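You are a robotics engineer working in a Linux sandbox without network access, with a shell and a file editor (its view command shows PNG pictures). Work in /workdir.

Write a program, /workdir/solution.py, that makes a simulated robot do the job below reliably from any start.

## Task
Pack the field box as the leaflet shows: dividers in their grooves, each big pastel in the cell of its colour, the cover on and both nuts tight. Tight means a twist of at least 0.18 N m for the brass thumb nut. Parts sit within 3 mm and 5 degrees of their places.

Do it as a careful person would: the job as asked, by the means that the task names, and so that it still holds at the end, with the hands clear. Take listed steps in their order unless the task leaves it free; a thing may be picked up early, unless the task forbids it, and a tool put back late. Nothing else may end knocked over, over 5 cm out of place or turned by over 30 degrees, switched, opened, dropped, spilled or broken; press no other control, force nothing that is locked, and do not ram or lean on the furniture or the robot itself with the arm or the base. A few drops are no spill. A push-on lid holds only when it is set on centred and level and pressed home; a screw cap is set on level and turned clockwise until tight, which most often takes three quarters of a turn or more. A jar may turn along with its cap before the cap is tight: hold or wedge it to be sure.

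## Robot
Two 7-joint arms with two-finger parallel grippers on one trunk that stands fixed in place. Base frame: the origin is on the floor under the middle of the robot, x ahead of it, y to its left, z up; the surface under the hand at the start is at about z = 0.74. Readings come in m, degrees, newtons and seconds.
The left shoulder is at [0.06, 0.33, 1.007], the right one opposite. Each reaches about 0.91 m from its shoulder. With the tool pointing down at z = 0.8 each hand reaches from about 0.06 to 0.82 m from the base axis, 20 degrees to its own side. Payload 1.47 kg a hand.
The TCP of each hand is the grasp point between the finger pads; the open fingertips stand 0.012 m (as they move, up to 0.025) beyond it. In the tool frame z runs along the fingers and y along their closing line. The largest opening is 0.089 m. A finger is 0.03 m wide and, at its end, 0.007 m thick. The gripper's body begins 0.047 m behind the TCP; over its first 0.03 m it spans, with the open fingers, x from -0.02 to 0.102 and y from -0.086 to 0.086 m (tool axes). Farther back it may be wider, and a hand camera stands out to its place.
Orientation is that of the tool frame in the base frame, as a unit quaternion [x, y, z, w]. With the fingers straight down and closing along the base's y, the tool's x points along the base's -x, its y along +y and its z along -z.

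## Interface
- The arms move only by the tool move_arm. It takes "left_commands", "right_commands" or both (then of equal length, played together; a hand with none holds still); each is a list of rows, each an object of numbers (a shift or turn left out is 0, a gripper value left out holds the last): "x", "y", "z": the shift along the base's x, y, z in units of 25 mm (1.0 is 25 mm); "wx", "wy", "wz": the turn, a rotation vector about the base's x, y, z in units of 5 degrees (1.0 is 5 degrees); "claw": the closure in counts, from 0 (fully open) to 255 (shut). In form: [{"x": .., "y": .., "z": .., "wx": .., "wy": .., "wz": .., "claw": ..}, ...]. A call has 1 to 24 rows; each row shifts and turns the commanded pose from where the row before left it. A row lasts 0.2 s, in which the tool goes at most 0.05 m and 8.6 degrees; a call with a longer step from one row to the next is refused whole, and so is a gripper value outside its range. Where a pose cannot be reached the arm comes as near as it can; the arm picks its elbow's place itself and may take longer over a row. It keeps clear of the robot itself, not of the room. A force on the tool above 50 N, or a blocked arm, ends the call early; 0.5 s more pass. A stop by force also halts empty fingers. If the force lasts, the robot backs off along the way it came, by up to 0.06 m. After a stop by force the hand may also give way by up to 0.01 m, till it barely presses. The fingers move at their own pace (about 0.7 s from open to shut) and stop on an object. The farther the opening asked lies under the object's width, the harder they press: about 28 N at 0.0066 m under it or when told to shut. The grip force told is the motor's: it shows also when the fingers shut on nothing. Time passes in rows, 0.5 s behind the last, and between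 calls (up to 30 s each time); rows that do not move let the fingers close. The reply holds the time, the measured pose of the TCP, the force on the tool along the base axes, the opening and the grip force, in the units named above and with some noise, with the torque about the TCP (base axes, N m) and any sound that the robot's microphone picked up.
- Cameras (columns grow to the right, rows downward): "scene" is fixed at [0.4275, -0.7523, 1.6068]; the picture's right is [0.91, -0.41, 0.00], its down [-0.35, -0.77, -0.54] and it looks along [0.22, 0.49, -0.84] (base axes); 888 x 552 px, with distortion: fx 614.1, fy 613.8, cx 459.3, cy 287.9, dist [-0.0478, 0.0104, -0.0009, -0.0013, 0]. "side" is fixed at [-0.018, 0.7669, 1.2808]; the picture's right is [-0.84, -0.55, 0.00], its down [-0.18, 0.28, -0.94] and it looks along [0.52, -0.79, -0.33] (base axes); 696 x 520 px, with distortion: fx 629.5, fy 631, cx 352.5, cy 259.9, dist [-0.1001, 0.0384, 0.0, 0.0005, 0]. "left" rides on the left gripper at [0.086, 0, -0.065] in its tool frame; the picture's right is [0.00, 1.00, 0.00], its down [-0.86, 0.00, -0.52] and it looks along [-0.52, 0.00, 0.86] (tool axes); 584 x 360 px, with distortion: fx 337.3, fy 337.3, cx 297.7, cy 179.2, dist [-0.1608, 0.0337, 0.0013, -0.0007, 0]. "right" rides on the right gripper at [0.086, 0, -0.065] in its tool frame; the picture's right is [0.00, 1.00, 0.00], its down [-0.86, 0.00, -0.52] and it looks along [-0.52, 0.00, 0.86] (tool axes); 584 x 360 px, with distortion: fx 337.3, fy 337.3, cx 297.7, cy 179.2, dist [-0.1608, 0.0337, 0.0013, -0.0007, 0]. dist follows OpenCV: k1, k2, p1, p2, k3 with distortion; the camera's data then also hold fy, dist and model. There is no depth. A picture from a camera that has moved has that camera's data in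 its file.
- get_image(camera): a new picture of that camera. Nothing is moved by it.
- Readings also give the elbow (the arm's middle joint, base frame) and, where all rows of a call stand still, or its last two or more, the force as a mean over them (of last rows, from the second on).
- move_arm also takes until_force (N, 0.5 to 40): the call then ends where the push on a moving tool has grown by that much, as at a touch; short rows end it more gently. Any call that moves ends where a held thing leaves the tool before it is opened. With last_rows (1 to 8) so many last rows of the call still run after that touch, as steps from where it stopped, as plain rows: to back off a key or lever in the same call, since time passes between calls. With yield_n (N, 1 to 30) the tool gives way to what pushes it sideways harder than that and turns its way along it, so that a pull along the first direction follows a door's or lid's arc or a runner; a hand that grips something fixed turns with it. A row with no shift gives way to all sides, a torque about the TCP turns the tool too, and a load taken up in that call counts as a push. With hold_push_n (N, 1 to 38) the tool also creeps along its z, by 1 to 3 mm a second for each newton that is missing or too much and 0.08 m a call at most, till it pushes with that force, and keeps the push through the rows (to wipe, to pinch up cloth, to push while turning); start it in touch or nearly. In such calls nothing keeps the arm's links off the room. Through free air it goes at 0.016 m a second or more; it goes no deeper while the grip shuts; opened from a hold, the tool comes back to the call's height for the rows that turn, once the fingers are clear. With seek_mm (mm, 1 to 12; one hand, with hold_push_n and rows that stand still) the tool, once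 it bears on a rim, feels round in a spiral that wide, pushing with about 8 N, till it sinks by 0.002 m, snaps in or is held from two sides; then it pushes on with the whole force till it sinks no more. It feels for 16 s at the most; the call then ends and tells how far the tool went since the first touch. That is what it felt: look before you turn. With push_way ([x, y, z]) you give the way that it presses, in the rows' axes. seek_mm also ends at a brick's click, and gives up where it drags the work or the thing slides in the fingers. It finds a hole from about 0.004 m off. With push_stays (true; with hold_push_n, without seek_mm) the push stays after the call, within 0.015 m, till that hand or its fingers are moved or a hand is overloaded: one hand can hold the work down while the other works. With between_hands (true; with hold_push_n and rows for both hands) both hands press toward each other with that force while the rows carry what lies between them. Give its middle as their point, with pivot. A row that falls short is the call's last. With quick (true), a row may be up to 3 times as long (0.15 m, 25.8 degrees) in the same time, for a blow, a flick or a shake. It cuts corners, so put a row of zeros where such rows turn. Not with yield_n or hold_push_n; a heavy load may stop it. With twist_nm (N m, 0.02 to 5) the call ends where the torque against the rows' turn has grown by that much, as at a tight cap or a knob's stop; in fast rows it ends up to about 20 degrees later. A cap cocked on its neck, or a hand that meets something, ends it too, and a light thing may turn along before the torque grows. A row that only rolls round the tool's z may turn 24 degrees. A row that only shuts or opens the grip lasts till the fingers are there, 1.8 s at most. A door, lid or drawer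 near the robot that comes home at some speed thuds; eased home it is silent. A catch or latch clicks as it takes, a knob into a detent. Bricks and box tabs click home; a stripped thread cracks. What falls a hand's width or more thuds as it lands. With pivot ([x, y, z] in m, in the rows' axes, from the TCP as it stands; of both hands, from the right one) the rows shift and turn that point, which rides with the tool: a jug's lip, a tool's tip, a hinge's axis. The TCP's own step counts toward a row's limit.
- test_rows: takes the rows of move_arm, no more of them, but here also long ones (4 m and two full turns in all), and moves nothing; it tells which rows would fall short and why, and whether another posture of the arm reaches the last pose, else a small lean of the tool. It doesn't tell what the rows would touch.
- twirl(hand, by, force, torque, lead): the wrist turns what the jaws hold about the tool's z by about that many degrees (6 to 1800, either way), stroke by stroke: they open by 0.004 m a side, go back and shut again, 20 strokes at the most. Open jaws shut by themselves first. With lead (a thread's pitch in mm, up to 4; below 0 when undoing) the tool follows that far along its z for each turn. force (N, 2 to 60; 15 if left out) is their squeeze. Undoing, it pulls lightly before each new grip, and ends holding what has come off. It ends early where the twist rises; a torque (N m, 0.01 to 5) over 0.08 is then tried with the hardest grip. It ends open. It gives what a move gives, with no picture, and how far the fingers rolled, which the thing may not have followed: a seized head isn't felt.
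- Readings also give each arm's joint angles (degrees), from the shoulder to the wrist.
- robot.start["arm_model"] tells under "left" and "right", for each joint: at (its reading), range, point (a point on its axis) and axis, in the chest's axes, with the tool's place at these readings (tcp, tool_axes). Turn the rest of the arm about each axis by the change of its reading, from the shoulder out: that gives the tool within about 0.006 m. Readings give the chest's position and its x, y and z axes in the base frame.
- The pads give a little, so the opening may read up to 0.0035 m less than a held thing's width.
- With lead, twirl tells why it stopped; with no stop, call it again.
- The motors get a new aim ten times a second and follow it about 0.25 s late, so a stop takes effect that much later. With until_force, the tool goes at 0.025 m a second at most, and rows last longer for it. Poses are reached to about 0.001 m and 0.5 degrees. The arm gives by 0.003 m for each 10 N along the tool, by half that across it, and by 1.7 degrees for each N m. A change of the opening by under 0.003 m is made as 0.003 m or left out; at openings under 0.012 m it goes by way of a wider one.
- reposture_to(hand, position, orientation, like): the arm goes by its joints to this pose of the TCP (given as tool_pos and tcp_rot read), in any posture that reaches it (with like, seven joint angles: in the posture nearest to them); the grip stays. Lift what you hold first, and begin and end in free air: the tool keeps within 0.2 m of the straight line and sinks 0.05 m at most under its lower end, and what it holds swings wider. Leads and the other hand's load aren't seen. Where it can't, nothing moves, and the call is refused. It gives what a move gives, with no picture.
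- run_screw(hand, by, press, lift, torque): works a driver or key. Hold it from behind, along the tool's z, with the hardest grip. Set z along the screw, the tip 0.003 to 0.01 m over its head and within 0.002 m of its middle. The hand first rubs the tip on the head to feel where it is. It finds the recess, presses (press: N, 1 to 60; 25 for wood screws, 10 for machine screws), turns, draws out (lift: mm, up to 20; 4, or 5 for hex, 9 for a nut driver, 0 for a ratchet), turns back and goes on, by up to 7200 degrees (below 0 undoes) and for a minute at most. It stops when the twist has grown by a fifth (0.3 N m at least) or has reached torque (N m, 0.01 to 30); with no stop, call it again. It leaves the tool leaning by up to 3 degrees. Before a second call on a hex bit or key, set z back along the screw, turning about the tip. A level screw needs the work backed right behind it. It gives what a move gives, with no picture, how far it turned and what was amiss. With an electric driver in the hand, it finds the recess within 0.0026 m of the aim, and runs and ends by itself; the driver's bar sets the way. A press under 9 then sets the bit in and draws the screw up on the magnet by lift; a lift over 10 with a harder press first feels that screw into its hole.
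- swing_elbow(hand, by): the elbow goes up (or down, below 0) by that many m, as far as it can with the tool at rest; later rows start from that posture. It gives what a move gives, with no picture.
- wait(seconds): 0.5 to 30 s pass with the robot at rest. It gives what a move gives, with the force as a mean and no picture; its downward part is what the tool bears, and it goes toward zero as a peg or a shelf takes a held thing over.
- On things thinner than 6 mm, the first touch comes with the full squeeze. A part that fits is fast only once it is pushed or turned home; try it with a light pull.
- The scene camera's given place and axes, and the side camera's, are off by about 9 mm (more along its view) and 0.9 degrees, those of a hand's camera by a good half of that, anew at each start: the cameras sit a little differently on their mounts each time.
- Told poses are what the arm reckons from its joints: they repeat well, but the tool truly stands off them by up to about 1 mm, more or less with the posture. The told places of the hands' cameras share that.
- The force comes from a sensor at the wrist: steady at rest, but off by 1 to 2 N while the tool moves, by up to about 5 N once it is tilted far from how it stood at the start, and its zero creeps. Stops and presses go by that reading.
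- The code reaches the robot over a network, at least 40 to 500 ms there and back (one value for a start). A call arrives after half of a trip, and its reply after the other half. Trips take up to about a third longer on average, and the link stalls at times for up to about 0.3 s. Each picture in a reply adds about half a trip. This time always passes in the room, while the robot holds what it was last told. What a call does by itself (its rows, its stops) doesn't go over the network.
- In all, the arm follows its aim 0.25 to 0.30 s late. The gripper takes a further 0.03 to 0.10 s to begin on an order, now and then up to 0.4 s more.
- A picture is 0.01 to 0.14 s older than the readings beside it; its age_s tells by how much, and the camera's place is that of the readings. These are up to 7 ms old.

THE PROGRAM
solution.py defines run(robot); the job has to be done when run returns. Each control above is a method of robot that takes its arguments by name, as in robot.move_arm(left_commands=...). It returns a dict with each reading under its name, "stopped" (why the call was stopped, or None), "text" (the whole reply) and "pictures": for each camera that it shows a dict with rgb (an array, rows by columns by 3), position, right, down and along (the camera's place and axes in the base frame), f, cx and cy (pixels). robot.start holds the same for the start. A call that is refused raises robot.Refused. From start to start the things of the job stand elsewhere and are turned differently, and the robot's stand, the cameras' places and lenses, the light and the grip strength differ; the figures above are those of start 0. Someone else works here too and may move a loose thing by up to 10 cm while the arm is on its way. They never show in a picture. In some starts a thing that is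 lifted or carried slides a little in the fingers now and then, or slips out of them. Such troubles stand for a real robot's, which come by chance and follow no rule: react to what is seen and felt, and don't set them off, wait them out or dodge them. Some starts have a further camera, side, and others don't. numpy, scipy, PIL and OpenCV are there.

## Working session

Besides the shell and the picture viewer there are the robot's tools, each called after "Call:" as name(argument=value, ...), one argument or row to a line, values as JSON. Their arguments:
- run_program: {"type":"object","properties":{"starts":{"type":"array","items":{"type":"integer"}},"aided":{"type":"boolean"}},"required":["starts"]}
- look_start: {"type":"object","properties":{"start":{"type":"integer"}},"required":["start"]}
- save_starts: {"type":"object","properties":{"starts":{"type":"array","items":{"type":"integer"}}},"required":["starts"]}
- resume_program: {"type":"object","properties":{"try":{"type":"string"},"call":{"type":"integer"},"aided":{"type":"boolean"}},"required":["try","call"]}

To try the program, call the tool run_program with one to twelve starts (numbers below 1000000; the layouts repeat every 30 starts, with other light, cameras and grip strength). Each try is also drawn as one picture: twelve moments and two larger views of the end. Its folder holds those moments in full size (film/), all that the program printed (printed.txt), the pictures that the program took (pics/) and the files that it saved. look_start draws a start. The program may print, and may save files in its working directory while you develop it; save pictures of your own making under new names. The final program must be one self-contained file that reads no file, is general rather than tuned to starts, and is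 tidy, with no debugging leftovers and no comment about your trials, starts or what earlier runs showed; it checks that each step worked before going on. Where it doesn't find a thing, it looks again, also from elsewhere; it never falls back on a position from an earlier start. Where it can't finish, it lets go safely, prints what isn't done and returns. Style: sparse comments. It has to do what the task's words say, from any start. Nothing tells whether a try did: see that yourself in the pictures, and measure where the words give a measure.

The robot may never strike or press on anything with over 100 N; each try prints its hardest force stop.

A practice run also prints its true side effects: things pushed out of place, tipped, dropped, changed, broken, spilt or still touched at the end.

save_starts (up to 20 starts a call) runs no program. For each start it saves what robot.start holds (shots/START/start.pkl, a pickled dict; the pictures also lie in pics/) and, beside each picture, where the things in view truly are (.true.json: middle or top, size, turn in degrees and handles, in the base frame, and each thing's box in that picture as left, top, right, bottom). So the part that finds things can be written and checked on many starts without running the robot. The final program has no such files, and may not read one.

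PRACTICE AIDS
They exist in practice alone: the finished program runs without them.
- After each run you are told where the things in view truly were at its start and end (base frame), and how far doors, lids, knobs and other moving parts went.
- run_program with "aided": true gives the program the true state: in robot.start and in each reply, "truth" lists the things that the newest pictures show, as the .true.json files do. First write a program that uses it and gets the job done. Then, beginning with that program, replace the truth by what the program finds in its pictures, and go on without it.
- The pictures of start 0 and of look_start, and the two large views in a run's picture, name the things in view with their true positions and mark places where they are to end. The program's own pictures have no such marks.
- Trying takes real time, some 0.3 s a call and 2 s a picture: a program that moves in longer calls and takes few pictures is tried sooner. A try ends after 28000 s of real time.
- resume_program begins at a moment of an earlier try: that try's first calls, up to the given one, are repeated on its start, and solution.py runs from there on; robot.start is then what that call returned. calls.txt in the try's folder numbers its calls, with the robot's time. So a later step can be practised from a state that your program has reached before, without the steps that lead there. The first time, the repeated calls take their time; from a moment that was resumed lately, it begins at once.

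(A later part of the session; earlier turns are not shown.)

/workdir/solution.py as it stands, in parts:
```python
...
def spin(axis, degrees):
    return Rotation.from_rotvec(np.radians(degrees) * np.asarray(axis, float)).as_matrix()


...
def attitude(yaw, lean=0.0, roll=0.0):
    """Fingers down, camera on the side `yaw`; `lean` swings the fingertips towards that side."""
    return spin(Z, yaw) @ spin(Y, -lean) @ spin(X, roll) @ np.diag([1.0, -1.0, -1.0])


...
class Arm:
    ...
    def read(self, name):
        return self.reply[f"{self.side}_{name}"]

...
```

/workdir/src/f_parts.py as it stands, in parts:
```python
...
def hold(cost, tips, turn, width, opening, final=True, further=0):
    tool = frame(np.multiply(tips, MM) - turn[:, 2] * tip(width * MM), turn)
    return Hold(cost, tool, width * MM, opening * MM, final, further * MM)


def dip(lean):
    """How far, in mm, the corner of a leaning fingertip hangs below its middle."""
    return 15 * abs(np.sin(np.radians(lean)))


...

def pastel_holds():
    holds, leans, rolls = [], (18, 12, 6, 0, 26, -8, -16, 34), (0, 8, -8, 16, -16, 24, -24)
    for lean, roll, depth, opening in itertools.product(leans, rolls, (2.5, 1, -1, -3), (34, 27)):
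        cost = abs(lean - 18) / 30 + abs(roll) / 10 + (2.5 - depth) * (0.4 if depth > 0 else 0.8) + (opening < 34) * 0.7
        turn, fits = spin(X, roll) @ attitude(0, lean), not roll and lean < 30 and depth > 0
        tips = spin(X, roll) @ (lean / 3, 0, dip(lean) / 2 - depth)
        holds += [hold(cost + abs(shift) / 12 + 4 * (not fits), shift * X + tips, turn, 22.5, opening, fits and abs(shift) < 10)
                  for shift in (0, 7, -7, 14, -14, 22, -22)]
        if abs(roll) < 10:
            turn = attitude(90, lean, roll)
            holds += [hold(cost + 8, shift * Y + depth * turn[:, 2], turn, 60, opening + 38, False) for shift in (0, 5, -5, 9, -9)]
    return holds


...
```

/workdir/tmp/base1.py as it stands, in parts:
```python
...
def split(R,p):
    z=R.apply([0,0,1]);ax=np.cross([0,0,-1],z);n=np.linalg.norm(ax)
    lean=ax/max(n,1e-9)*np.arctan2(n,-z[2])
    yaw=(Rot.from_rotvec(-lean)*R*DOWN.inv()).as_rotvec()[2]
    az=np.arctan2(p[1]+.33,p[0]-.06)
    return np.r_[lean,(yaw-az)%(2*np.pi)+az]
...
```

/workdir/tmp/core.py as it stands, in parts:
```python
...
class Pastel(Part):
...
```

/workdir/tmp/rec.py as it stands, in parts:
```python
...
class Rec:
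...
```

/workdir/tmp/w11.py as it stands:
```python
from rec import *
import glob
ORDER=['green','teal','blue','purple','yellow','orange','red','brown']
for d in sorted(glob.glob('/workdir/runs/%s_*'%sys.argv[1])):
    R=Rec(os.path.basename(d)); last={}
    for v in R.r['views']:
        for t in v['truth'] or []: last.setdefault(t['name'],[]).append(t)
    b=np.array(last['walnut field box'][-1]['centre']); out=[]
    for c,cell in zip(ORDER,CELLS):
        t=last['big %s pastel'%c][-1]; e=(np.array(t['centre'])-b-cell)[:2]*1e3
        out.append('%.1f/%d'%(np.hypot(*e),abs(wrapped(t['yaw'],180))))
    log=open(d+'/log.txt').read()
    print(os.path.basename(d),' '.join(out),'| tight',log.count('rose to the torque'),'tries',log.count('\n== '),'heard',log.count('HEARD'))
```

```bash
cd /workdir; python3 - <<'EOF'
p='/workdir/src/f_parts.py'; s=open(p).read()
old=s[s.index("def pastel_holds():"):s.index("        holds += [hold(cost + abs(shift) / 12")]
new='''def pastel_holds():
    """For the way into its cell a shallow hold is best: the shorter the fall, the less it rolls."""
    holds, leans, rolls = [], (18, 12, 6, 0, 26, -8, -16, 34), (0, 8, -8, 16, -16, 24, -24)
    for lean, roll, depth, opening in itertools.product(leans, rolls, (2.5, 1, -1, -3), (34, 27)):
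        turn, fits = spin(X, roll) @ attitude(0, lean), not roll and lean < 30 and depth > -2
        cost = abs(lean - 18) / 30 + abs(roll) / 10 + abs(depth - (-1 if fits else 2.5)) * 0.7 + (opening < 34) * 0.7
        tips = spin(X, roll) @ (lean * 0.42, 0, dip(lean) / 2 - depth)
'''
s=s.replace(old,new); open(p,'w').write(s)
EOF
sed -n '/^def pastel_holds/,/^class Pastel/p' src/f_parts.py
grep -h -A12 "^== .* pastel" runs/03[38]_start*/log.txt | grep "chose" | sed -E 's/.*rel (\[[^]]*\]) (\([^)]*\)).*/\1 \2/' | sort | uniq -c | sort -rn | head -20
bash tmp/build.sh "limit=7000"; python3 -c "import ast;ast.parse(open('solution.py').read())"
```

```text
def pastel_holds():
    """For the way into its cell a shallow hold is best: the shorter the fall, the less it rolls."""
    holds, leans, rolls = [], (18, 12, 6, 0, 26, -8, -16, 34), (0, 8, -8, 16, -16, 24, -24)
    for lean, roll, depth, opening in itertools.product(leans, rolls, (2.5, 1, -1, -3), (34, 27)):
        turn, fits = spin(X, roll) @ attitude(0, lean), not roll and lean < 30 and depth > -2
        cost = abs(lean - 18) / 30 + abs(roll) / 10 + abs(depth - (-1 if fits else 2.5)) * 0.7 + (opening < 34) * 0.7
        tips = spin(X, roll) @ (lean * 0.42, 0, dip(lean) / 2 - depth)
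        holds += [hold(cost + abs(shift) / 12 + 4 * (not fits), shift * X + tips, turn, 22.5, opening, fits and abs(shift) < 10)
                  for shift in (0, 7, -7, 14, -14, 22, -22)]
        if abs(roll) < 10:
            turn = attitude(90, lean, roll)
            holds += [hold(cost + 8, shift * Y + depth * turn[:, 2], turn, 60, opening + 38, False) for shift in (0, 5, -5, 9, -9)]
    return holds


class Pastel(Part):
    146 [-1.8 0.0 23.8|0.0 -18.0 0.0] (0.0225, 0.034, True, 0.0)
     17 [-0.4 0.0 27.9|0.0 -26.0 0.0] (0.0225, 0.034, True, 0.0)
     14 [-1.2 0.0 23.7|0.0 -12.0 0.0] (0.0225, 0.034, True, 0.0)
      5 [0.8 0.0 23.5|0.0 8.0 0.0] (0.0225, 0.034, True, 0.0)
      4 [-0.4 0.0 26.9|0.0 -26.0 0.0] (0.0225, 0.034, True, 0.0)
      3 [0.8 0.0 23.5|0.0 8.0 0.0] (0.0225, 0.034, False, 0.0)
      3 [0.0 -6.3 21.8|16.0 0.0 0.0] (0.0225, 0.034, False, 0.0)
      3 [-8.8 0.0 23.8|0.0 -18.0 0.0] (0.0225, 0.034, True, 0.0)
      1 [20.2 0.0 23.8|0.0 -18.0 0.0] (0.0225, 0.027, False, 0.0)
      1 [19.6 0.0 23.4|0.0 -26.0 0.0] (0.0225, 0.034, False, 0.0)
      1 [19.6 0.0 23.4|0.0 -26.0 0.0] (0.0225, 0.027, False, 0.0)
      1 [-6.2 0.0 23.5|0.0 8.0 0.0] (0.0225, 0.034, True, 0.0)
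      1 [-24.4 0.0 23.4|0.0 -26.0 0.0] (0.0225, 0.027, False, 0.0)
      1 [-2.4 0.0 23.4|0.0 -26.0 0.0] (0.0225, 0.034, False, 0.0)
      1 [-15.2 -7.0 24.2|15.8 -12.2 -1.7] (0.0225, 0.034, False, 0.0)
      1 [-1.8 0.0 23.8|0.0 -18.0 0.0] (0.0225, 0.027, True, 0.0)
      1 [-0.6 0.0 23.4|0.0 -6.0 0.0] (0.0225, 0.034, True, 0.0)
      1 [-0.6 -3.5 24.6|8.0 -6.0 -0.4] (0.0225, 0.034, False, 0.0)
      1 [-0.0 -0.7 17.4|18.0 -0.0 90.0] (0.06, 0.07200000000000001, False, 0.0)
```

```bash
cd /workdir; python3 - <<'EOF'
p='/workdir/src/f_parts.py'; s=open(p).read()
old=s[s.index("def pastel_holds():"):s.index("class Pastel(Part):")]
new='''def pastel_holds():
    """A deep hold is the safest, but from a shallow one it falls less far into its cell and doesn't roll."""
    holds, leans, rolls = [], (18, 12, 6, 0, 26, -8, -16, 34), (0, 8, -8, 16, -16, 24, -24)
    for lean, roll, depth, opening in itertools.product(leans, rolls, (2.5, 1, -1, -3), (34, 27)):
        cost = abs(lean - 18) / 30 + abs(roll) / 10 + (opening < 34) * 0.7
        turn, fits = spin(X, roll) @ attitude(0, lean), not roll and lean < 30 and depth > -2
        tips = spin(X, roll) @ (lean * 0.42, 0, dip(lean) / 2 - depth)
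        for shift in (0, 7, -7, 14, -14, 22, -22):
            final = fits and abs(shift) < 10
            extra = abs(shift) / 12 + 4 * (not fits) + 0.7 * abs(depth - (-1 if final else 2.5))
            holds.append(hold(cost + extra, shift * X + tips, turn, 22.5, opening, final))
        if abs(roll) < 10:
            turn, cost = attitude(90, lean, roll), cost + 8 + 0.7 * (2.5 - depth)
            holds += [hold(cost, shift * Y + depth * turn[:, 2], turn, 60, opening + 38, False) for shift in (0, 5, -5, 9, -9)]
    return holds


'''
s=s.replace(old,new); open(p,'w').write(s)
EOF
bash tmp/build.sh "limit=7000"; python3 -c "import ast;ast.parse(open('solution.py').read())"; awk '{ if (length($0)>136) print FILENAME": "FNR }' src/*.py; python3 -m pyflakes tmp/core.py 2>&1 | head
```

```text
python3.13: No module named pyflakes
```

Call:
run_program(
  starts=[210,211,212,215,216,217,218,220,227,228,231,232],
  aided=true,
)

```text
start 210: the program ran to its end; ended at 1410 s after 689 calls; force stops 0; side effects: none; picture: runs/040_start210/film.png
truly, at the start (base frame, m): long divider middle [0.598, -0.2, 0.763], turned -90.0 degrees; short divider middle [0.613, 0.06, 0.763], turned -90.0 degrees; short divider middle [0.555, 0.06, 0.763], turned -90.0 degrees; short divider middle [0.568, -0.46, 0.763], turned -90.0 degrees; big yellow pastel middle [0.668, -0.484, 0.761], turned 0.0 degrees; big orange pastel middle [0.768, -0.541, 0.761], turned 0.0 degrees; big red pastel middle [0.632, -0.366, 0.762], turned -69.0 degrees; big brown pastel middle [0.768, -0.427, 0.761], turned 0.0 degrees; big green pastel middle [0.609, -0.594, 0.757], turned -69.0 degrees; big teal pastel middle [0.768, -0.37, 0.761], turned 0.0 degrees;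 big blue pastel middle [0.768, -0.484, 0.761], turned 0.0 degrees; big purple pastel middle [0.668, -0.427, 0.761], turned 0.0 degrees; field box cover middle [0.741, 0.055, 0.767], turned -90.0 degrees; brass thumb nut middle [0.475, -0.263, 0.747], turned 106.0 degrees; brass thumb nut middle [0.482, -0.373, 0.747], turned -57.0 degrees
truly, at the end (base frame, m): long divider middle [0.73, -0.2, 0.771], turned 90.0 degrees; short divider middle [0.73, -0.156, 0.771], turned -180.0 degrees; short divider middle [0.73, -0.245, 0.771], turned -180.0 degrees; short divider middle [0.73, -0.201, 0.771], turned 0.0 degrees; big yellow pastel middle [0.695, -0.135, 0.769], turned 1.0 degrees; big orange pastel middle [0.696, -0.178, 0.769], turned 0.0 degrees; big red pastel middle [0.695, -0.223, 0.769], turned 0.0 degrees; big brown pastel middle [0.694, -0.266, 0.769], turned -1.0 degrees; big green pastel middle [0.766, -0.134, 0.77], turned 1.0 degrees; big teal pastel middle [0.766, -0.179, 0.769], turned 1.0 degrees; big blue pastel middle [0.766, -0.223, 0.769], turned 0.0 degrees; big purple pastel middle [0.766, -0.266, 0.769], turned 1.0 degrees; field box cover middle [0.729, -0.201, 0.801], turned -90.0 degrees; brass thumb nut middle [0.73, -0.101, 0.798], turned 81.0 degrees; brass thumb nut middle [0.731, -0.3, 0.798], turned -91.0 degrees; walnut field box middle [0.73, -0.2, 0.777], turned -90.0 degrees
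The field box is packed.

start 211: the program ran to its end; ended at 1169 s after 582 calls; force stops 0; side effects: none; picture: runs/040_start211/film.png
truly, at the start (base frame, m): long divider middle [0.598, -0.2, 0.763], turned -90.0 degrees; short divider middle [0.613, 0.06, 0.763], turned -90.0 degrees; short divider middle [0.555, 0.06, 0.763], turned -90.0 degrees; short divider middle [0.568, -0.46, 0.763], turned -90.0 degrees; big yellow pastel middle [0.519, -0.53, 0.761], turned -41.0 degrees; big orange pastel middle [0.768, -0.541, 0.761], turned 0.0 degrees; big red pastel middle [0.668, -0.37, 0.761], turned 0.0 degrees; big brown pastel middle [0.768, -0.427, 0.761], turned 0.0 degrees; big green pastel middle [0.524, -0.412, 0.761], turned 75.0 degrees; big teal pastel middle [0.768, -0.37, 0.761], turned 0.0 degrees; big blue pastel middle [0.768, -0.484, 0.761], turned 0.0 degrees; big purple pastel middle [0.626, -0.432, 0.761], turned 69.0 degrees; field box cover middle [0.741, 0.055, 0.767], turned -90.0 degrees; brass thumb nut middle [0.482, -0.227, 0.747], turned 104.0 degrees; brass thumb nut middle [0.498, -0.055, 0.747], turned 49.0 degrees; packing board middle [0.673, -0.2, 0.749], turned -90.0 degrees
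truly, at the end (base frame, m): long divider middle [0.73, -0.199, 0.771], turned 90.0 degrees; short divider middle [0.73, -0.156, 0.771], turned -180.0 degrees; short divider middle [0.73, -0.243, 0.771], turned -180.0 degrees; short divider middle [0.73, -0.2, 0.771], turned 0.0 degrees; big yellow pastel middle [0.694, -0.134, 0.769], turned -1.0 degrees; big orange pastel middle [0.696, -0.176, 0.769], turned 0.0 degrees; big red pastel middle [0.695, -0.221, 0.769], turned 0.0 degrees; big brown pastel middle [0.694, -0.265, 0.769], turned 2.0 degrees; big green pastel middle [0.766, -0.134, 0.769], turned 0.0 degrees; big teal pastel middle [0.767, -0.178, 0.769], turned 0.0 degrees; big blue pastel middle [0.766, -0.221, 0.769], turned 0.0 degrees; big purple pastel middle [0.767, -0.265, 0.769], turned 2.0 degrees; field box cover middle [0.73, -0.2, 0.801], turned -90.0 degrees; brass thumb nut middle [0.73, -0.299, 0.798], turned 62.0 degrees; brass thumb nut middle [0.73, -0.1, 0.798], turned 38.0 degrees; walnut field box middle [0.73, -0.199, 0.777], turned -90.0 degrees
The field box is packed.

start 212: the program ran to its end; ended at 1450 s after 615 calls; force stops 0; side effects: none; picture: runs/040_start212/film.png
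truly, at the start (base frame, m): long divider middle [0.598, -0.2, 0.763], turned -90.0 degrees; short divider middle [0.613, 0.06, 0.763], turned -90.0 degrees; short divider middle [0.555, 0.06, 0.763], turned -90.0 degrees; short divider middle [0.568, -0.46, 0.763], turned -90.0 degrees; big yellow pastel middle [0.616, -0.499, 0.761], turned -163.0 degrees; big orange pastel middle [0.807, -0.541, 0.762], turned -119.0 degrees; big red pastel middle [0.615, -0.363, 0.761], turned -12.0 degrees; big brown pastel middle [0.768, -0.427, 0.761], turned 0.0 degrees; big green pastel middle [0.502, -0.444, 0.758], turned -18.0 degrees; big teal pastel middle [0.768, -0.37, 0.761], turned 0.0 degrees; big blue pastel middle [0.578, -0.585, 0.76], turned 83.0 degrees; big purple pastel middle [0.668, -0.427, 0.761], turned 0.0 degrees; field box cover middle [0.741, 0.055, 0.767], turned -90.0 degrees; brass thumb nut middle [0.466, -0.165, 0.747], turned 50.0 degrees; brass thumb nut middle [0.501, -0.396, 0.75], turned -18.0 degrees; packing board middle [0.673, -0.2, 0.749], turned -90.0 degrees
truly, at the end (base frame, m): long divider middle [0.73, -0.2, 0.771], turned 90.0 degrees; short divider middle [0.73, -0.157, 0.771], turned 180.0 degrees; short divider middle [0.73, -0.245, 0.771], turned 180.0 degrees; short divider middle [0.73, -0.2, 0.771], turned 180.0 degrees; big yellow pastel middle [0.694, -0.134, 0.769], turned -178.0 degrees; big orange pastel middle [0.694, -0.178, 0.769], turned -180.0 degrees; big red pastel middle [0.694, -0.222, 0.769], turned 0.0 degrees; big brown pastel middle [0.694, -0.266, 0.769], turned 1.0 degrees; big green pastel middle [0.766, -0.133, 0.769], turned -180.0 degrees; big teal pastel middle [0.766, -0.178, 0.769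], turned 0.0 degrees; big blue pastel middle [0.766, -0.222, 0.769], turned 179.0 degrees; big purple pastel middle [0.766, -0.265, 0.769], turned 2.0 degrees; field box cover middle [0.73, -0.201, 0.801], turned -90.0 degrees; brass thumb nut middle [0.73, -0.3, 0.798], turned 7.0 degrees; brass thumb nut middle [0.731, -0.101, 0.798], turned -126.0 degrees; walnut field box middle [0.73, -0.2, 0.777], turned -90.0 degrees
The field box is packed.

start 215: the program ran to its end; ended at 1322 s after 640 calls; force stops 0; side effects: none; picture: runs/040_start215/film.png
truly, at the start (base frame, m): long divider middle [0.598, -0.2, 0.763], turned -90.0 degrees; short divider middle [0.613, 0.06, 0.763], turned -90.0 degrees; short divider middle [0.555, 0.06, 0.763], turned -90.0 degrees; short divider middle [0.568, -0.46, 0.763], turned -90.0 degrees; big yellow pastel middle [0.668, -0.484, 0.761], turned 0.0 degrees; big orange pastel middle [0.729, -0.549, 0.761], turned 84.0 degrees; big red pastel middle [0.668, -0.37, 0.761], turned 0.0 degrees; big brown pastel middle [0.768, -0.427, 0.761], turned 0.0 degrees; big green pastel middle [0.506, -0.422, 0.759], turned -176.0 degrees; big teal pastel middle [0.603, -0.325, 0.761], turned -169.0 degrees; big blue pastel middle [0.768, -0.484, 0.761], turned 0.0 degrees; big purple pastel middle [0.668, -0.427, 0.761], turned 0.0 degrees; field box cover middle [0.741, 0.055, 0.767], turned -90.0 degrees; brass thumb nut middle [0.515, -0.021, 0.758], turned -76.0 degrees; brass thumb nut middle [0.517, -0.327, 0.758], turned -5.0 degrees; packing board middle [0.673, -0.2, 0.749], turned -90.0 degrees
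truly, at the end (base frame, m): long divider middle [0.73, -0.201, 0.771], turned 90.0 degrees; short divider middle [0.731, -0.156, 0.771], turned -180.0 degrees; short divider middle [0.731, -0.201, 0.771], turned 180.0 degrees; short divider middle [0.73, -0.244, 0.771], turned 0.0 degrees; big yellow pastel middle [0.695, -0.135, 0.769], turned 1.0 degrees; big orange pastel middle [0.695, -0.178, 0.769], turned 180.0 degrees; big red pastel middle [0.695, -0.222, 0.769], turned 1.0 degrees; big brown pastel middle [0.694, -0.266, 0.769], turned 3.0 degrees; big green pastel middle [0.766, -0.135, 0.769], turned 2.0 degrees; big teal pastel middle [0.767, -0.179, 0.769], turned -179.0 degrees; big blue pastel middle [0.767, -0.223, 0.769], turned -1.0 degrees; big purple pastel middle [0.767, -0.265, 0.769], turned 0.0 degrees; field box cover middle [0.73, -0.2, 0.801], turned -90.0 degrees; brass thumb nut middle [0.731, -0.101, 0.798], turned -125.0 degrees; brass thumb nut middle [0.731, -0.3, 0.798], turned -35.0 degrees; walnut field box middle [0.731, -0.2, 0.777], turned -90.0 degrees
The field box is packed.

start 216: the program ran to its end; ended at 1563 s after 857 calls; force stops 0; side effects: none; picture: runs/040_start216/film.png
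truly, at the start (base frame, m): long divider middle [0.598, -0.2, 0.763], turned -90.0 degrees; short divider middle [0.613, 0.06, 0.763], turned -90.0 degrees; short divider middle [0.555, 0.06, 0.763], turned -90.0 degrees; short divider middle [0.568, -0.46, 0.763], turned -90.0 degrees; big yellow pastel middle [0.48, -0.448, 0.75], turned -99.0 degrees; big orange pastel middle [0.768, -0.541, 0.761], turned 0.0 degrees; big red pastel middle [0.627, -0.305, 0.761], turned 88.0 degrees; big brown pastel middle [0.712, -0.364, 0.761], turned 88.0 degrees; big green pastel middle [0.7, -0.626, 0.75], turned -17.0 degrees; big teal pastel middle [0.768, -0.37, 0.761], turned 0.0 degrees; big blue pastel middle [0.767, -0.484, 0.761], turned 0.0 degrees; big purple pastel middle [0.668, -0.427, 0.761], turned 0.0 degrees; field box cover middle [0.741, 0.055, 0.767], turned -90.0 degrees; brass thumb nut middle [0.459, -0.061, 0.747], turned 16.0 degrees; brass thumb nut middle [0.547, -0.313, 0.758], turned 82.0 degrees; packing board middle [0.673, -0.2, 0.749], turned -90.0 degrees
truly, at the end (base frame, m): long divider middle [0.73, -0.201, 0.771], turned 90.0 degrees; short divider middle [0.73, -0.157, 0.771], turned -180.0 degrees; short divider middle [0.73, -0.245, 0.771], turned -180.0 degrees; short divider middle [0.73, -0.201, 0.771], turned 0.0 degrees; big yellow pastel middle [0.693, -0.135, 0.769], turned 1.0 degrees; big orange pastel middle [0.695, -0.179, 0.769], turned -1.0 degrees; big red pastel middle [0.695, -0.224, 0.769], turned 0.0 degrees; big brown pastel middle [0.695, -0.267, 0.769], turned -179.0 degrees; big green pastel middle [0.766, -0.133, 0.769], turned 1.0 degrees; big teal pastel middle [0.765, -0.178, 0.769], turned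 0.0 degrees; big blue pastel middle [0.766, -0.223, 0.769], turned -2.0 degrees; big purple pastel middle [0.767, -0.267, 0.769], turned 0.0 degrees; field box cover middle [0.73, -0.201, 0.801], turned -90.0 degrees; brass thumb nut middle [0.73, -0.301, 0.798], turned -49.0 degrees; brass thumb nut middle [0.73, -0.102, 0.798], turned 68.0 degrees; walnut field box middle [0.73, -0.201, 0.777], turned -90.0 degrees
red pastel: the fingers met something
The field box is packed.

start 217: the program ran to its end; ended at 1351 s after 597 calls; force stops 0; side effects: none; picture: runs/040_start217/film.png
truly, at the start (base frame, m): long divider middle [0.548, -0.25, 0.763], turned -90.0 degrees; short divider middle [0.563, 0.01, 0.763], turned -90.0 degrees; short divider middle [0.505, 0.01, 0.763], turned -90.0 degrees; short divider middle [0.518, -0.51, 0.763], turned -90.0 degrees; big yellow pastel middle [0.577, -0.525, 0.761], turned 156.0 degrees; big orange pastel middle [0.718, -0.591, 0.761], turned 0.0 degrees; big red pastel middle [0.579, -0.411, 0.761], turned -71.0 degrees; big brown pastel middle [0.718, -0.477, 0.761], turned 0.0 degrees; big green pastel middle [0.739, -0.67, 0.75], turned 14.0 degrees; big teal pastel middle [0.718, -0.42, 0.761], turned 0.0 degrees; big blue pastel middle [0.47, -0.566, 0.761], turned -38.0 degrees; big purple pastel middle [0.618, -0.477, 0.761], turned 0.0 degrees; field box cover middle [0.699, 0.003, 0.767], turned 86.0 degrees; brass thumb nut middle [0.481, -0.169, 0.758], turned -171.0 degrees; brass thumb nut middle [0.412, -0.239, 0.747], turned -62.0 degrees; packing board middle [0.623, -0.25, 0.749], turned -90.0 degrees
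truly, at the end (base frame, m): long divider middle [0.681, -0.249, 0.771], turned 90.0 degrees; short divider middle [0.68, -0.249, 0.771], turned -180.0 degrees; short divider middle [0.68, -0.294, 0.771], turned -180.0 degrees; short divider middle [0.68, -0.206, 0.771], turned 0.0 degrees; big yellow pastel middle [0.644, -0.183, 0.769], turned -179.0 degrees; big orange pastel middle [0.645, -0.227, 0.769], turned 0.0 degrees; big red pastel middle [0.647, -0.271, 0.769], turned -1.0 degrees; big brown pastel middle [0.644, -0.315, 0.769], turned 3.0 degrees; big green pastel middle [0.717, -0.183, 0.769], turned 0.0 degrees; big teal pastel middle [0.717, -0.227, 0.769], turned 0.0 degrees; big blue pastel middle [0.717, -0.27, 0.769], turned -2.0 degrees; big purple pastel middle [0.717, -0.315, 0.769], turned 3.0 degrees; field box cover middle [0.68, -0.248, 0.801], turned 90.0 degrees; brass thumb nut middle [0.681, -0.349, 0.798], turned 140.0 degrees; brass thumb nut middle [0.681, -0.15, 0.798], turned -77.0 degrees; walnut field box middle [0.681, -0.249, 0.777], turned -90.0 degrees
The field box is packed.

start 218: the program ran to its end; ended at 1359 s after 689 calls; force stops 0; side effects: none; picture: runs/040_start218/film.png
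truly, at the start (base frame, m): long divider middle [0.598, -0.2, 0.763], turned -90.0 degrees; short divider middle [0.613, 0.06, 0.763], turned -90.0 degrees; short divider middle [0.555, 0.06, 0.763], turned -90.0 degrees; short divider middle [0.568, -0.46, 0.763], turned -90.0 degrees; big yellow pastel middle [0.502, -0.534, 0.758], turned 147.0 degrees; big orange pastel middle [0.517, -0.46, 0.761], turned 91.0 degrees; big red pastel middle [0.668, -0.37, 0.761], turned 0.0 degrees; big brown pastel middle [0.768, -0.427, 0.761], turned 0.0 degrees; big green pastel middle [0.707, -0.543, 0.761], turned -103.0 degrees; big teal pastel middle [0.768, -0.37, 0.761], turned 0.0 degrees; big blue pastel middle [0.623, -0.524, 0.761], turned -91.0 degrees; big purple pastel middle [0.668, -0.427, 0.761], turned 0.0 degrees; field box cover middle [0.741, 0.055, 0.767], turned -90.0 degrees; brass thumb nut middle [0.467, 0.041, 0.747], turned -111.0 degrees; brass thumb nut middle [0.458, -0.379, 0.747], turned -152.0 degrees; packing board middle [0.673, -0.2, 0.749], turned -90.0 degrees
truly, at the end (base frame, m): long divider middle [0.73, -0.201, 0.771], turned 90.0 degrees; short divider middle [0.73, -0.156, 0.771], turned -180.0 degrees; short divider middle [0.73, -0.244, 0.771], turned -180.0 degrees; short divider middle [0.73, -0.201, 0.771], turned 0.0 degrees; big yellow pastel middle [0.695, -0.136, 0.769], turned -180.0 degrees; big orange pastel middle [0.694, -0.178, 0.769], turned 179.0 degrees; big red pastel middle [0.695, -0.223, 0.769], turned 0.0 degrees; big brown pastel middle [0.694, -0.266, 0.769], turned 1.0 degrees; big green pastel middle [0.766, -0.134, 0.769], turned 0.0 degrees; big teal pastel middle [0.766, -0.179, 0.769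], turned 0.0 degrees; big blue pastel middle [0.766, -0.222, 0.769], turned -1.0 degrees; big purple pastel middle [0.766, -0.267, 0.769], turned 0.0 degrees; field box cover middle [0.73, -0.2, 0.801], turned -90.0 degrees; brass thumb nut middle [0.73, -0.101, 0.798], turned -165.0 degrees; brass thumb nut middle [0.73, -0.3, 0.798], turned 176.0 degrees; walnut field box middle [0.73, -0.201, 0.777], turned -90.0 degrees
The field box is packed.

start 220: the program ran to its end; ended at 1225 s after 651 calls; force stops 0; side effects: none; picture: runs/040_start220/film.png
truly, at the start (base frame, m): long divider middle [0.548, -0.25, 0.763], turned -90.0 degrees; short divider middle [0.563, 0.01, 0.763], turned -90.0 degrees; short divider middle [0.505, 0.01, 0.763], turned -90.0 degrees; short divider middle [0.518, -0.51, 0.763], turned -90.0 degrees; big yellow pastel middle [0.554, -0.627, 0.761], turned 28.0 degrees; big orange pastel middle [0.728, -0.643, 0.757], turned 129.0 degrees; big red pastel middle [0.618, -0.42, 0.761], turned 0.0 degrees; big brown pastel middle [0.718, -0.477, 0.761], turned 0.0 degrees; big green pastel middle [0.648, -0.62, 0.761], turned 94.0 degrees; big teal pastel middle [0.718, -0.42, 0.761], turned 0.0 degrees; big blue pastel middle [0.717, -0.534, 0.761], turned 0.0 degrees; big purple pastel middle [0.618, -0.477, 0.761], turned 0.0 degrees; field box cover middle [0.691, 0.005, 0.767], turned -90.0 degrees; brass thumb nut middle [0.469, -0.077, 0.758], turned 82.0 degrees; brass thumb nut middle [0.495, -0.373, 0.758], turned 75.0 degrees; packing board middle [0.623, -0.25, 0.749], turned -90.0 degrees
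truly, at the end (base frame, m): long divider middle [0.682, -0.251, 0.771], turned 90.0 degrees; short divider middle [0.682, -0.251, 0.771], turned -180.0 degrees; short divider middle [0.681, -0.295, 0.771], turned -180.0 degrees; short divider middle [0.681, -0.207, 0.771], turned 0.0 degrees; big yellow pastel middle [0.646, -0.183, 0.769], turned -1.0 degrees; big orange pastel middle [0.645, -0.229, 0.769], turned 178.0 degrees; big red pastel middle [0.646, -0.272, 0.769], turned -2.0 degrees; big brown pastel middle [0.645, -0.316, 0.769], turned 2.0 degrees; big green pastel middle [0.718, -0.184, 0.769], turned 180.0 degrees; big teal pastel middle [0.717, -0.228, 0.769], turned 0.0 degrees; big blue pastel middle [0.718, -0.272, 0.769], turned 0.0 degrees; big purple pastel middle [0.718, -0.315, 0.769], turned -1.0 degrees; field box cover middle [0.682, -0.252, 0.801], turned -90.0 degrees; brass thumb nut middle [0.682, -0.151, 0.798], turned 41.0 degrees; brass thumb nut middle [0.682, -0.35, 0.798], turned 34.0 degrees; walnut field box middle [0.682, -0.251, 0.777], turned -90.0 degrees
The field box is packed.

start 227: the program ran to its end; ended at 1371 s after 657 calls; force stops 0; side effects: none; picture: runs/040_start227/film.png
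truly, at the start (base frame, m): long divider middle [0.548, -0.3, 0.763], turned -90.0 degrees; short divider middle [0.563, -0.04, 0.763], turned -90.0 degrees; short divider middle [0.505, -0.04, 0.763], turned -90.0 degrees; short divider middle [0.518, -0.56, 0.763], turned -90.0 degrees; big yellow pastel middle [0.493, -0.719, 0.751], turned 141.0 degrees; big orange pastel middle [0.479, -0.558, 0.761], turned -114.0 degrees; big red pastel middle [0.653, -0.463, 0.761], turned -95.0 degrees; big brown pastel middle [0.57, -0.456, 0.761], turned -82.0 degrees; big green pastel middle [0.654, -0.608, 0.761], turned 101.0 degrees; big teal pastel middle [0.736, -0.497, 0.761], turned -166.0 degrees; big blue pastel middle [0.717, -0.584, 0.761], turned 0.0 degrees; big purple pastel middle [0.569, -0.537, 0.761], turned 172.0 degrees; field box cover middle [0.691, -0.045, 0.767], turned -90.0 degrees; brass thumb nut middle [0.508, -0.317, 0.758], turned 171.0 degrees; brass thumb nut middle [0.51, -0.437, 0.758], turned -33.0 degrees; packing board middle [0.623, -0.3, 0.749], turned -90.0 degrees
truly, at the end (base frame, m): long divider middle [0.68, -0.301, 0.771], turned 90.0 degrees; short divider middle [0.68, -0.301, 0.771], turned 180.0 degrees; short divider middle [0.68, -0.257, 0.771], turned 180.0 degrees; short divider middle [0.679, -0.345, 0.771], turned 0.0 degrees; big yellow pastel middle [0.644, -0.233, 0.77], turned 178.0 degrees; big orange pastel middle [0.645, -0.278, 0.769], turned 0.0 degrees; big red pastel middle [0.645, -0.323, 0.769], turned 0.0 degrees; big brown pastel middle [0.643, -0.367, 0.769], turned -1.0 degrees; big green pastel middle [0.716, -0.234, 0.769], turned 179.0 degrees; big teal pastel middle [0.717, -0.278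, 0.769], turned 180.0 degrees; big blue pastel middle [0.716, -0.323, 0.769], turned 0.0 degrees; big purple pastel middle [0.716, -0.367, 0.769], turned 180.0 degrees; field box cover middle [0.68, -0.301, 0.801], turned -90.0 degrees; brass thumb nut middle [0.681, -0.201, 0.798], turned 143.0 degrees; brass thumb nut middle [0.68, -0.4, 0.798], turned -73.0 degrees; walnut field box middle [0.68, -0.301, 0.777], turned -90.0 degrees
The field box is packed.

start 228: the program ran to its end; ended at 1683 s after 742 calls; force stops 0; side effects: none; picture: runs/040_start228/film.png
truly, at the start (base frame, m): long divider middle [0.598, -0.25, 0.763], turned -90.0 degrees; short divider middle [0.613, 0.01, 0.763], turned -90.0 degrees; short divider middle [0.555, 0.01, 0.763], turned -90.0 degrees; short divider middle [0.568, -0.51, 0.763], turned -90.0 degrees; big yellow pastel middle [0.522, -0.486, 0.761], turned 147.0 degrees; big orange pastel middle [0.776, -0.645, 0.75], turned -4.0 degrees; big red pastel middle [0.696, -0.399, 0.761], turned 147.0 degrees; big brown pastel middle [0.768, -0.477, 0.761], turned 0.0 degrees; big green pastel middle [0.583, -0.624, 0.761], turned 137.0 degrees; big teal pastel middle [0.768, -0.42, 0.761], turned 0.0 degrees; big blue pastel middle [0.691, -0.589, 0.761], turned 7.0 degrees; big purple pastel middle [0.668, -0.477, 0.761], turned 0.0 degrees; field box cover middle [0.741, 0.005, 0.767], turned -90.0 degrees; brass thumb nut middle [0.455, -0.119, 0.747], turned -28.0 degrees; brass thumb nut middle [0.456, -0.262, 0.747], turned -67.0 degrees; packing board middle [0.673, -0.25, 0.749], turned -90.0 degrees
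truly, at the end (base frame, m): long divider middle [0.73, -0.249, 0.771], turned 90.0 degrees; short divider middle [0.73, -0.205, 0.771], turned -180.0 degrees; short divider middle [0.73, -0.293, 0.771], turned -180.0 degrees; short divider middle [0.73, -0.249, 0.771], turned 0.0 degrees; big yellow pastel middle [0.695, -0.182, 0.769], turned 179.0 degrees; big orange pastel middle [0.693, -0.227, 0.769], turned -180.0 degrees; big red pastel middle [0.695, -0.272, 0.769], turned 178.0 degrees; big brown pastel middle [0.694, -0.315, 0.769], turned 0.0 degrees; big green pastel middle [0.766, -0.183, 0.769], turned 179.0 degrees; big teal pastel middle [0.766, -0.227, 0.769], turned 0.0 degrees; big blue pastel middle [0.767, -0.271, 0.769], turned -1.0 degrees; big purple pastel middle [0.767, -0.315, 0.769], turned -1.0 degrees; field box cover middle [0.73, -0.248, 0.801], turned -90.0 degrees; brass thumb nut middle [0.731, -0.349, 0.798], turned -82.0 degrees; brass thumb nut middle [0.731, -0.15, 0.798], turned -91.0 degrees; walnut field box middle [0.731, -0.249, 0.777], turned -90.0 degrees
The field box is packed.

start 231: the program ran to its end; ended at 1702 s after 816 calls; force stops 0; side effects: none; picture: runs/040_start231/film.png
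truly, at the start (base frame, m): long divider middle [0.598, -0.2, 0.763], turned -90.0 degrees; short divider middle [0.613, 0.06, 0.763], turned -90.0 degrees; short divider middle [0.555, 0.06, 0.763], turned -90.0 degrees; short divider middle [0.568, -0.46, 0.763], turned -90.0 degrees; big yellow pastel middle [0.626, -0.483, 0.762], turned -4.0 degrees; big orange pastel middle [0.732, -0.546, 0.761], turned 99.0 degrees; big red pastel middle [0.668, -0.37, 0.761], turned 0.0 degrees; big brown pastel middle [0.768, -0.427, 0.761], turned 0.0 degrees; big green pastel middle [0.498, -0.445, 0.757], turned 177.0 degrees; big teal pastel middle [0.768, -0.37, 0.761], turned 0.0 degrees; big blue pastel middle [0.767, -0.484, 0.761], turned 0.0 degrees; big purple pastel middle [0.668, -0.427, 0.761], turned 0.0 degrees; field box cover middle [0.741, 0.055, 0.767], turned -90.0 degrees; brass thumb nut middle [0.458, -0.334, 0.747], turned 61.0 degrees; brass thumb nut middle [0.559, -0.163, 0.758], turned -136.0 degrees; packing board middle [0.673, -0.2, 0.749], turned -90.0 degrees
truly, at the end (base frame, m): long divider middle [0.73, -0.2, 0.771], turned 90.0 degrees; short divider middle [0.73, -0.156, 0.771], turned -180.0 degrees; short divider middle [0.729, -0.2, 0.771], turned -180.0 degrees; short divider middle [0.729, -0.244, 0.771], turned 0.0 degrees; big yellow pastel middle [0.694, -0.135, 0.769], turned 0.0 degrees; big orange pastel middle [0.693, -0.178, 0.769], turned 179.0 degrees; big red pastel middle [0.695, -0.221, 0.769], turned 0.0 degrees; big brown pastel middle [0.694, -0.265, 0.769], turned -2.0 degrees; big green pastel middle [0.766, -0.135, 0.769], turned 180.0 degrees; big teal pastel middle [0.766, -0.178, 0.769], turned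 1.0 degrees; big blue pastel middle [0.767, -0.223, 0.769], turned 1.0 degrees; big purple pastel middle [0.766, -0.267, 0.769], turned -1.0 degrees; field box cover middle [0.729, -0.2, 0.801], turned -90.0 degrees; brass thumb nut middle [0.73, -0.101, 0.798], turned 56.0 degrees; brass thumb nut middle [0.73, -0.3, 0.798], turned 175.0 degrees; walnut field box middle [0.73, -0.2, 0.777], turned -90.0 degrees
short divider: it slipped out of the fingers
The field box is packed.

start 232: the program ran to its end; ended at 1613 s after 703 calls; force stops 0; side effects: none; picture: runs/040_start232/film.png
truly, at the start (base frame, m): long divider middle [0.598, -0.2, 0.763], turned -90.0 degrees; short divider middle [0.613, 0.06, 0.763], turned -90.0 degrees; short divider middle [0.555, 0.06, 0.763], turned -90.0 degrees; short divider middle [0.568, -0.46, 0.763], turned -90.0 degrees; big yellow pastel middle [0.48, -0.422, 0.75], turned -106.0 degrees; big orange pastel middle [0.737, -0.562, 0.762], turned -99.0 degrees; big red pastel middle [0.639, -0.354, 0.761], turned -108.0 degrees; big brown pastel middle [0.768, -0.427, 0.761], turned 0.0 degrees; big green pastel middle [0.521, -0.54, 0.761], turned -112.0 degrees; big teal pastel middle [0.768, -0.37, 0.761], turned 0.0 degrees; big blue pastel middle [0.768, -0.484, 0.761], turned 0.0 degrees; big purple pastel middle [0.668, -0.427, 0.761], turned 0.0 degrees; field box cover middle [0.741, 0.055, 0.767], turned -90.0 degrees; brass thumb nut middle [0.497, -0.188, 0.752], turned -80.0 degrees; brass thumb nut middle [0.557, -0.075, 0.758], turned -28.0 degrees
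truly, at the end (base frame, m): long divider middle [0.73, -0.2, 0.771], turned 90.0 degrees; short divider middle [0.73, -0.156, 0.771], turned -180.0 degrees; short divider middle [0.73, -0.244, 0.771], turned -180.0 degrees; short divider middle [0.73, -0.2, 0.771], turned 0.0 degrees; big yellow pastel middle [0.695, -0.134, 0.769], turned -179.0 degrees; big orange pastel middle [0.695, -0.179, 0.769], turned 0.0 degrees; big red pastel middle [0.694, -0.222, 0.769], turned 178.0 degrees; big brown pastel middle [0.694, -0.265, 0.769], turned 1.0 degrees; big green pastel middle [0.766, -0.134, 0.769], turned -1.0 degrees; big teal pastel middle [0.765, -0.178, 0.769], turned -1.0 degrees; big blue pastel middle [0.766, -0.222, 0.769], turned -1.0 degrees; big purple pastel middle [0.766, -0.266, 0.769], turned 0.0 degrees; field box cover middle [0.731, -0.201, 0.801], turned -90.0 degrees; brass thumb nut middle [0.73, -0.101, 0.798], turned 178.0 degrees; brass thumb nut middle [0.731, -0.3, 0.798], turned -100.0 degrees; walnut field box middle [0.73, -0.201, 0.777], turned -90.0 degrees
long divider: it slipped out of the fingers
nut: it slipped out of the fingers
The field box is packed.
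```

```bash
cd /workdir; python3 tmp/w11.py 040; cat > tmp/w25.py <<'EOF'
from rec import *
import glob,re
ORDER=['green','teal','blue','purple','yellow','orange','red','brown']
for d in sorted(glob.glob('/workdir/runs/%s_*'%sys.argv[1])):
    R=Rec(os.path.basename(d)); last={}
    for v in R.r['views']:
        for t in v['truth'] or []: last[t['name']]=t
    log=open(d+'/log.txt').read()
    print(os.path.basename(d),[last['big %s pastel'%c]['tilt'] for c in ORDER],'nudges',log.count('grip 17.5'),[l.strip()[:90] for l in log.split('\n') if '!!' in l or 'HEARD' in l])
EOF
cd tmp; python3 w25.py 040; python3 w25.py 038 | cut -c1-80
```

```text
040_start210 0.0/1 1.0/1 1.0/0 0.0/1 1.4/1 2.0/0 1.4/0 0.0/1 | tight 2 tries 23 heard 0
040_start211 1.0/0 1.4/0 0.0/0 1.0/2 1.0/1 2.2/0 1.0/0 0.0/2 | tight 2 tries 19 heard 0
040_start212 1.0/0 0.0/0 0.0/1 1.0/2 0.0/2 0.0/0 0.0/0 0.0/1 | tight 2 tries 21 heard 0
040_start215 1.4/2 1.0/1 1.0/1 1.0/0 1.0/1 0.0/0 0.0/1 1.0/3 | tight 2 tries 21 heard 0
040_start216 2.0/1 1.4/0 0.0/2 1.0/0 1.0/1 1.0/1 1.4/0 1.0/1 | tight 2 tries 27 heard 0
040_start217 0.0/0 0.0/0 1.0/2 0.0/3 1.0/1 0.0/0 2.0/1 1.0/3 | tight 2 tries 19 heard 0
040_start218 1.0/0 0.0/0 1.0/1 0.0/0 1.4/0 1.0/1 1.0/0 1.0/1 | tight 2 tries 24 heard 0
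040_start220 1.0/0 1.4/0 1.0/0 2.0/1 2.0/1 1.0/2 1.0/2 1.4/2 | tight 2 tries 21 heard 0
040_start227 1.0/1 1.4/0 0.0/0 0.0/0 2.0/2 1.4/0 1.0/0 1.0/1 | tight 2 tries 22 heard 0
040_start228 1.0/1 1.0/0 0.0/1 0.0/1 1.0/1 2.0/0 1.0/2 1.0/0 | tight 2 tries 25 heard 0
040_start231 1.0/0 0.0/1 1.4/1 1.0/1 1.0/0 1.0/1 1.4/0 1.0/2 | tight 2 tries 27 heard 0
040_start232 1.0/1 1.4/1 1.0/1 1.0/0 1.4/1 1.0/0 1.0/2 2.0/1 | tight 2 tries 26 heard 0
040_start210 [28, 0, 0, 0, 0, 0, 0, 0] nudges 8 []
040_start211 [0, 0, 0, 0, 0, 0, 0, 0] nudges 4 []
040_start212 [0, 0, 0, 0, 0, 0, 0, 0] nudges 3 []
040_start215 [0, 0, 0, 0, 0, 0, 0, 0] nudges 5 []
040_start216 [179, 0, 0, 0, 176, 0, 0, 0] nudges 10 ['!! take: the fingers met something']
040_start217 [179, 0, 0, 0, 0, 0, 0, 0] nudges 4 []
040_start218 [0, 0, 0, 0, 0, 0, 0, 0] nudges 9 []
040_start220 [0, 0, 0, 0, 0, 0, 0, 0] nudges 6 []
040_start227 [0, 0, 0, 0, 74, 0, 0, 0] nudges 7 []
040_start228 [0, 0, 0, 0, 0, 0, 0, 0] nudges 9 []
040_start231 [0, 0, 27, 0, 0, 0, 0, 0] nudges 10 ['!! move: it slipped out of the fingers']
040_start232 [0, 0, 0, 0, 176, 0, 0, 0] nudges 8 ['!! move: it slipped out of the fingers', '!! move: it slipped out of the fingers']
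038_start213 [30, 0, 27, 0, 176, 0, 0, 28] nudges 9 []
038_start214 [149, 28, 179, 0, 0, 0, 0, 0] nudges 9 ['!! take: the fingers met s
038_start219 [30, 0, 0, 0, 0, 0, 29, 28] nudges 7 []
038_start221 [0, 0, 0, 0, 0, 0, 0, 0] nudges 7 ['!! put_nut: it does not go on i
038_start222 [0, 0, 27, 0, 0, 151, 0, 0] nudges 5 []
038_start223 [179, 0, 0, 0, 0, 0, 0, 0] nudges 8 ['!! move: it slipped out of th
038_start224 [0, 0, 0, 0, 0, 0, 0, 28] nudges 5 []
038_start225 [0, 28, 0, 0, 0, 0, 0, 0] nudges 11 []
038_start226 [0, 0, 71, 0, 0, 151, 0, 28] nudges 6 []
038_start229 [179, 0, 0, 0, 0, 0, 0, 0] nudges 6 []
038_start230 [0, 0, 0, 0, 0, 0, 0, 28] nudges 14 ['!! move: it slipped out of th
038_start237 [179, 0, 0, 0, 0, 0, 29, 0] nudges 7 ['!! grip: stopped in row 1 (r
```

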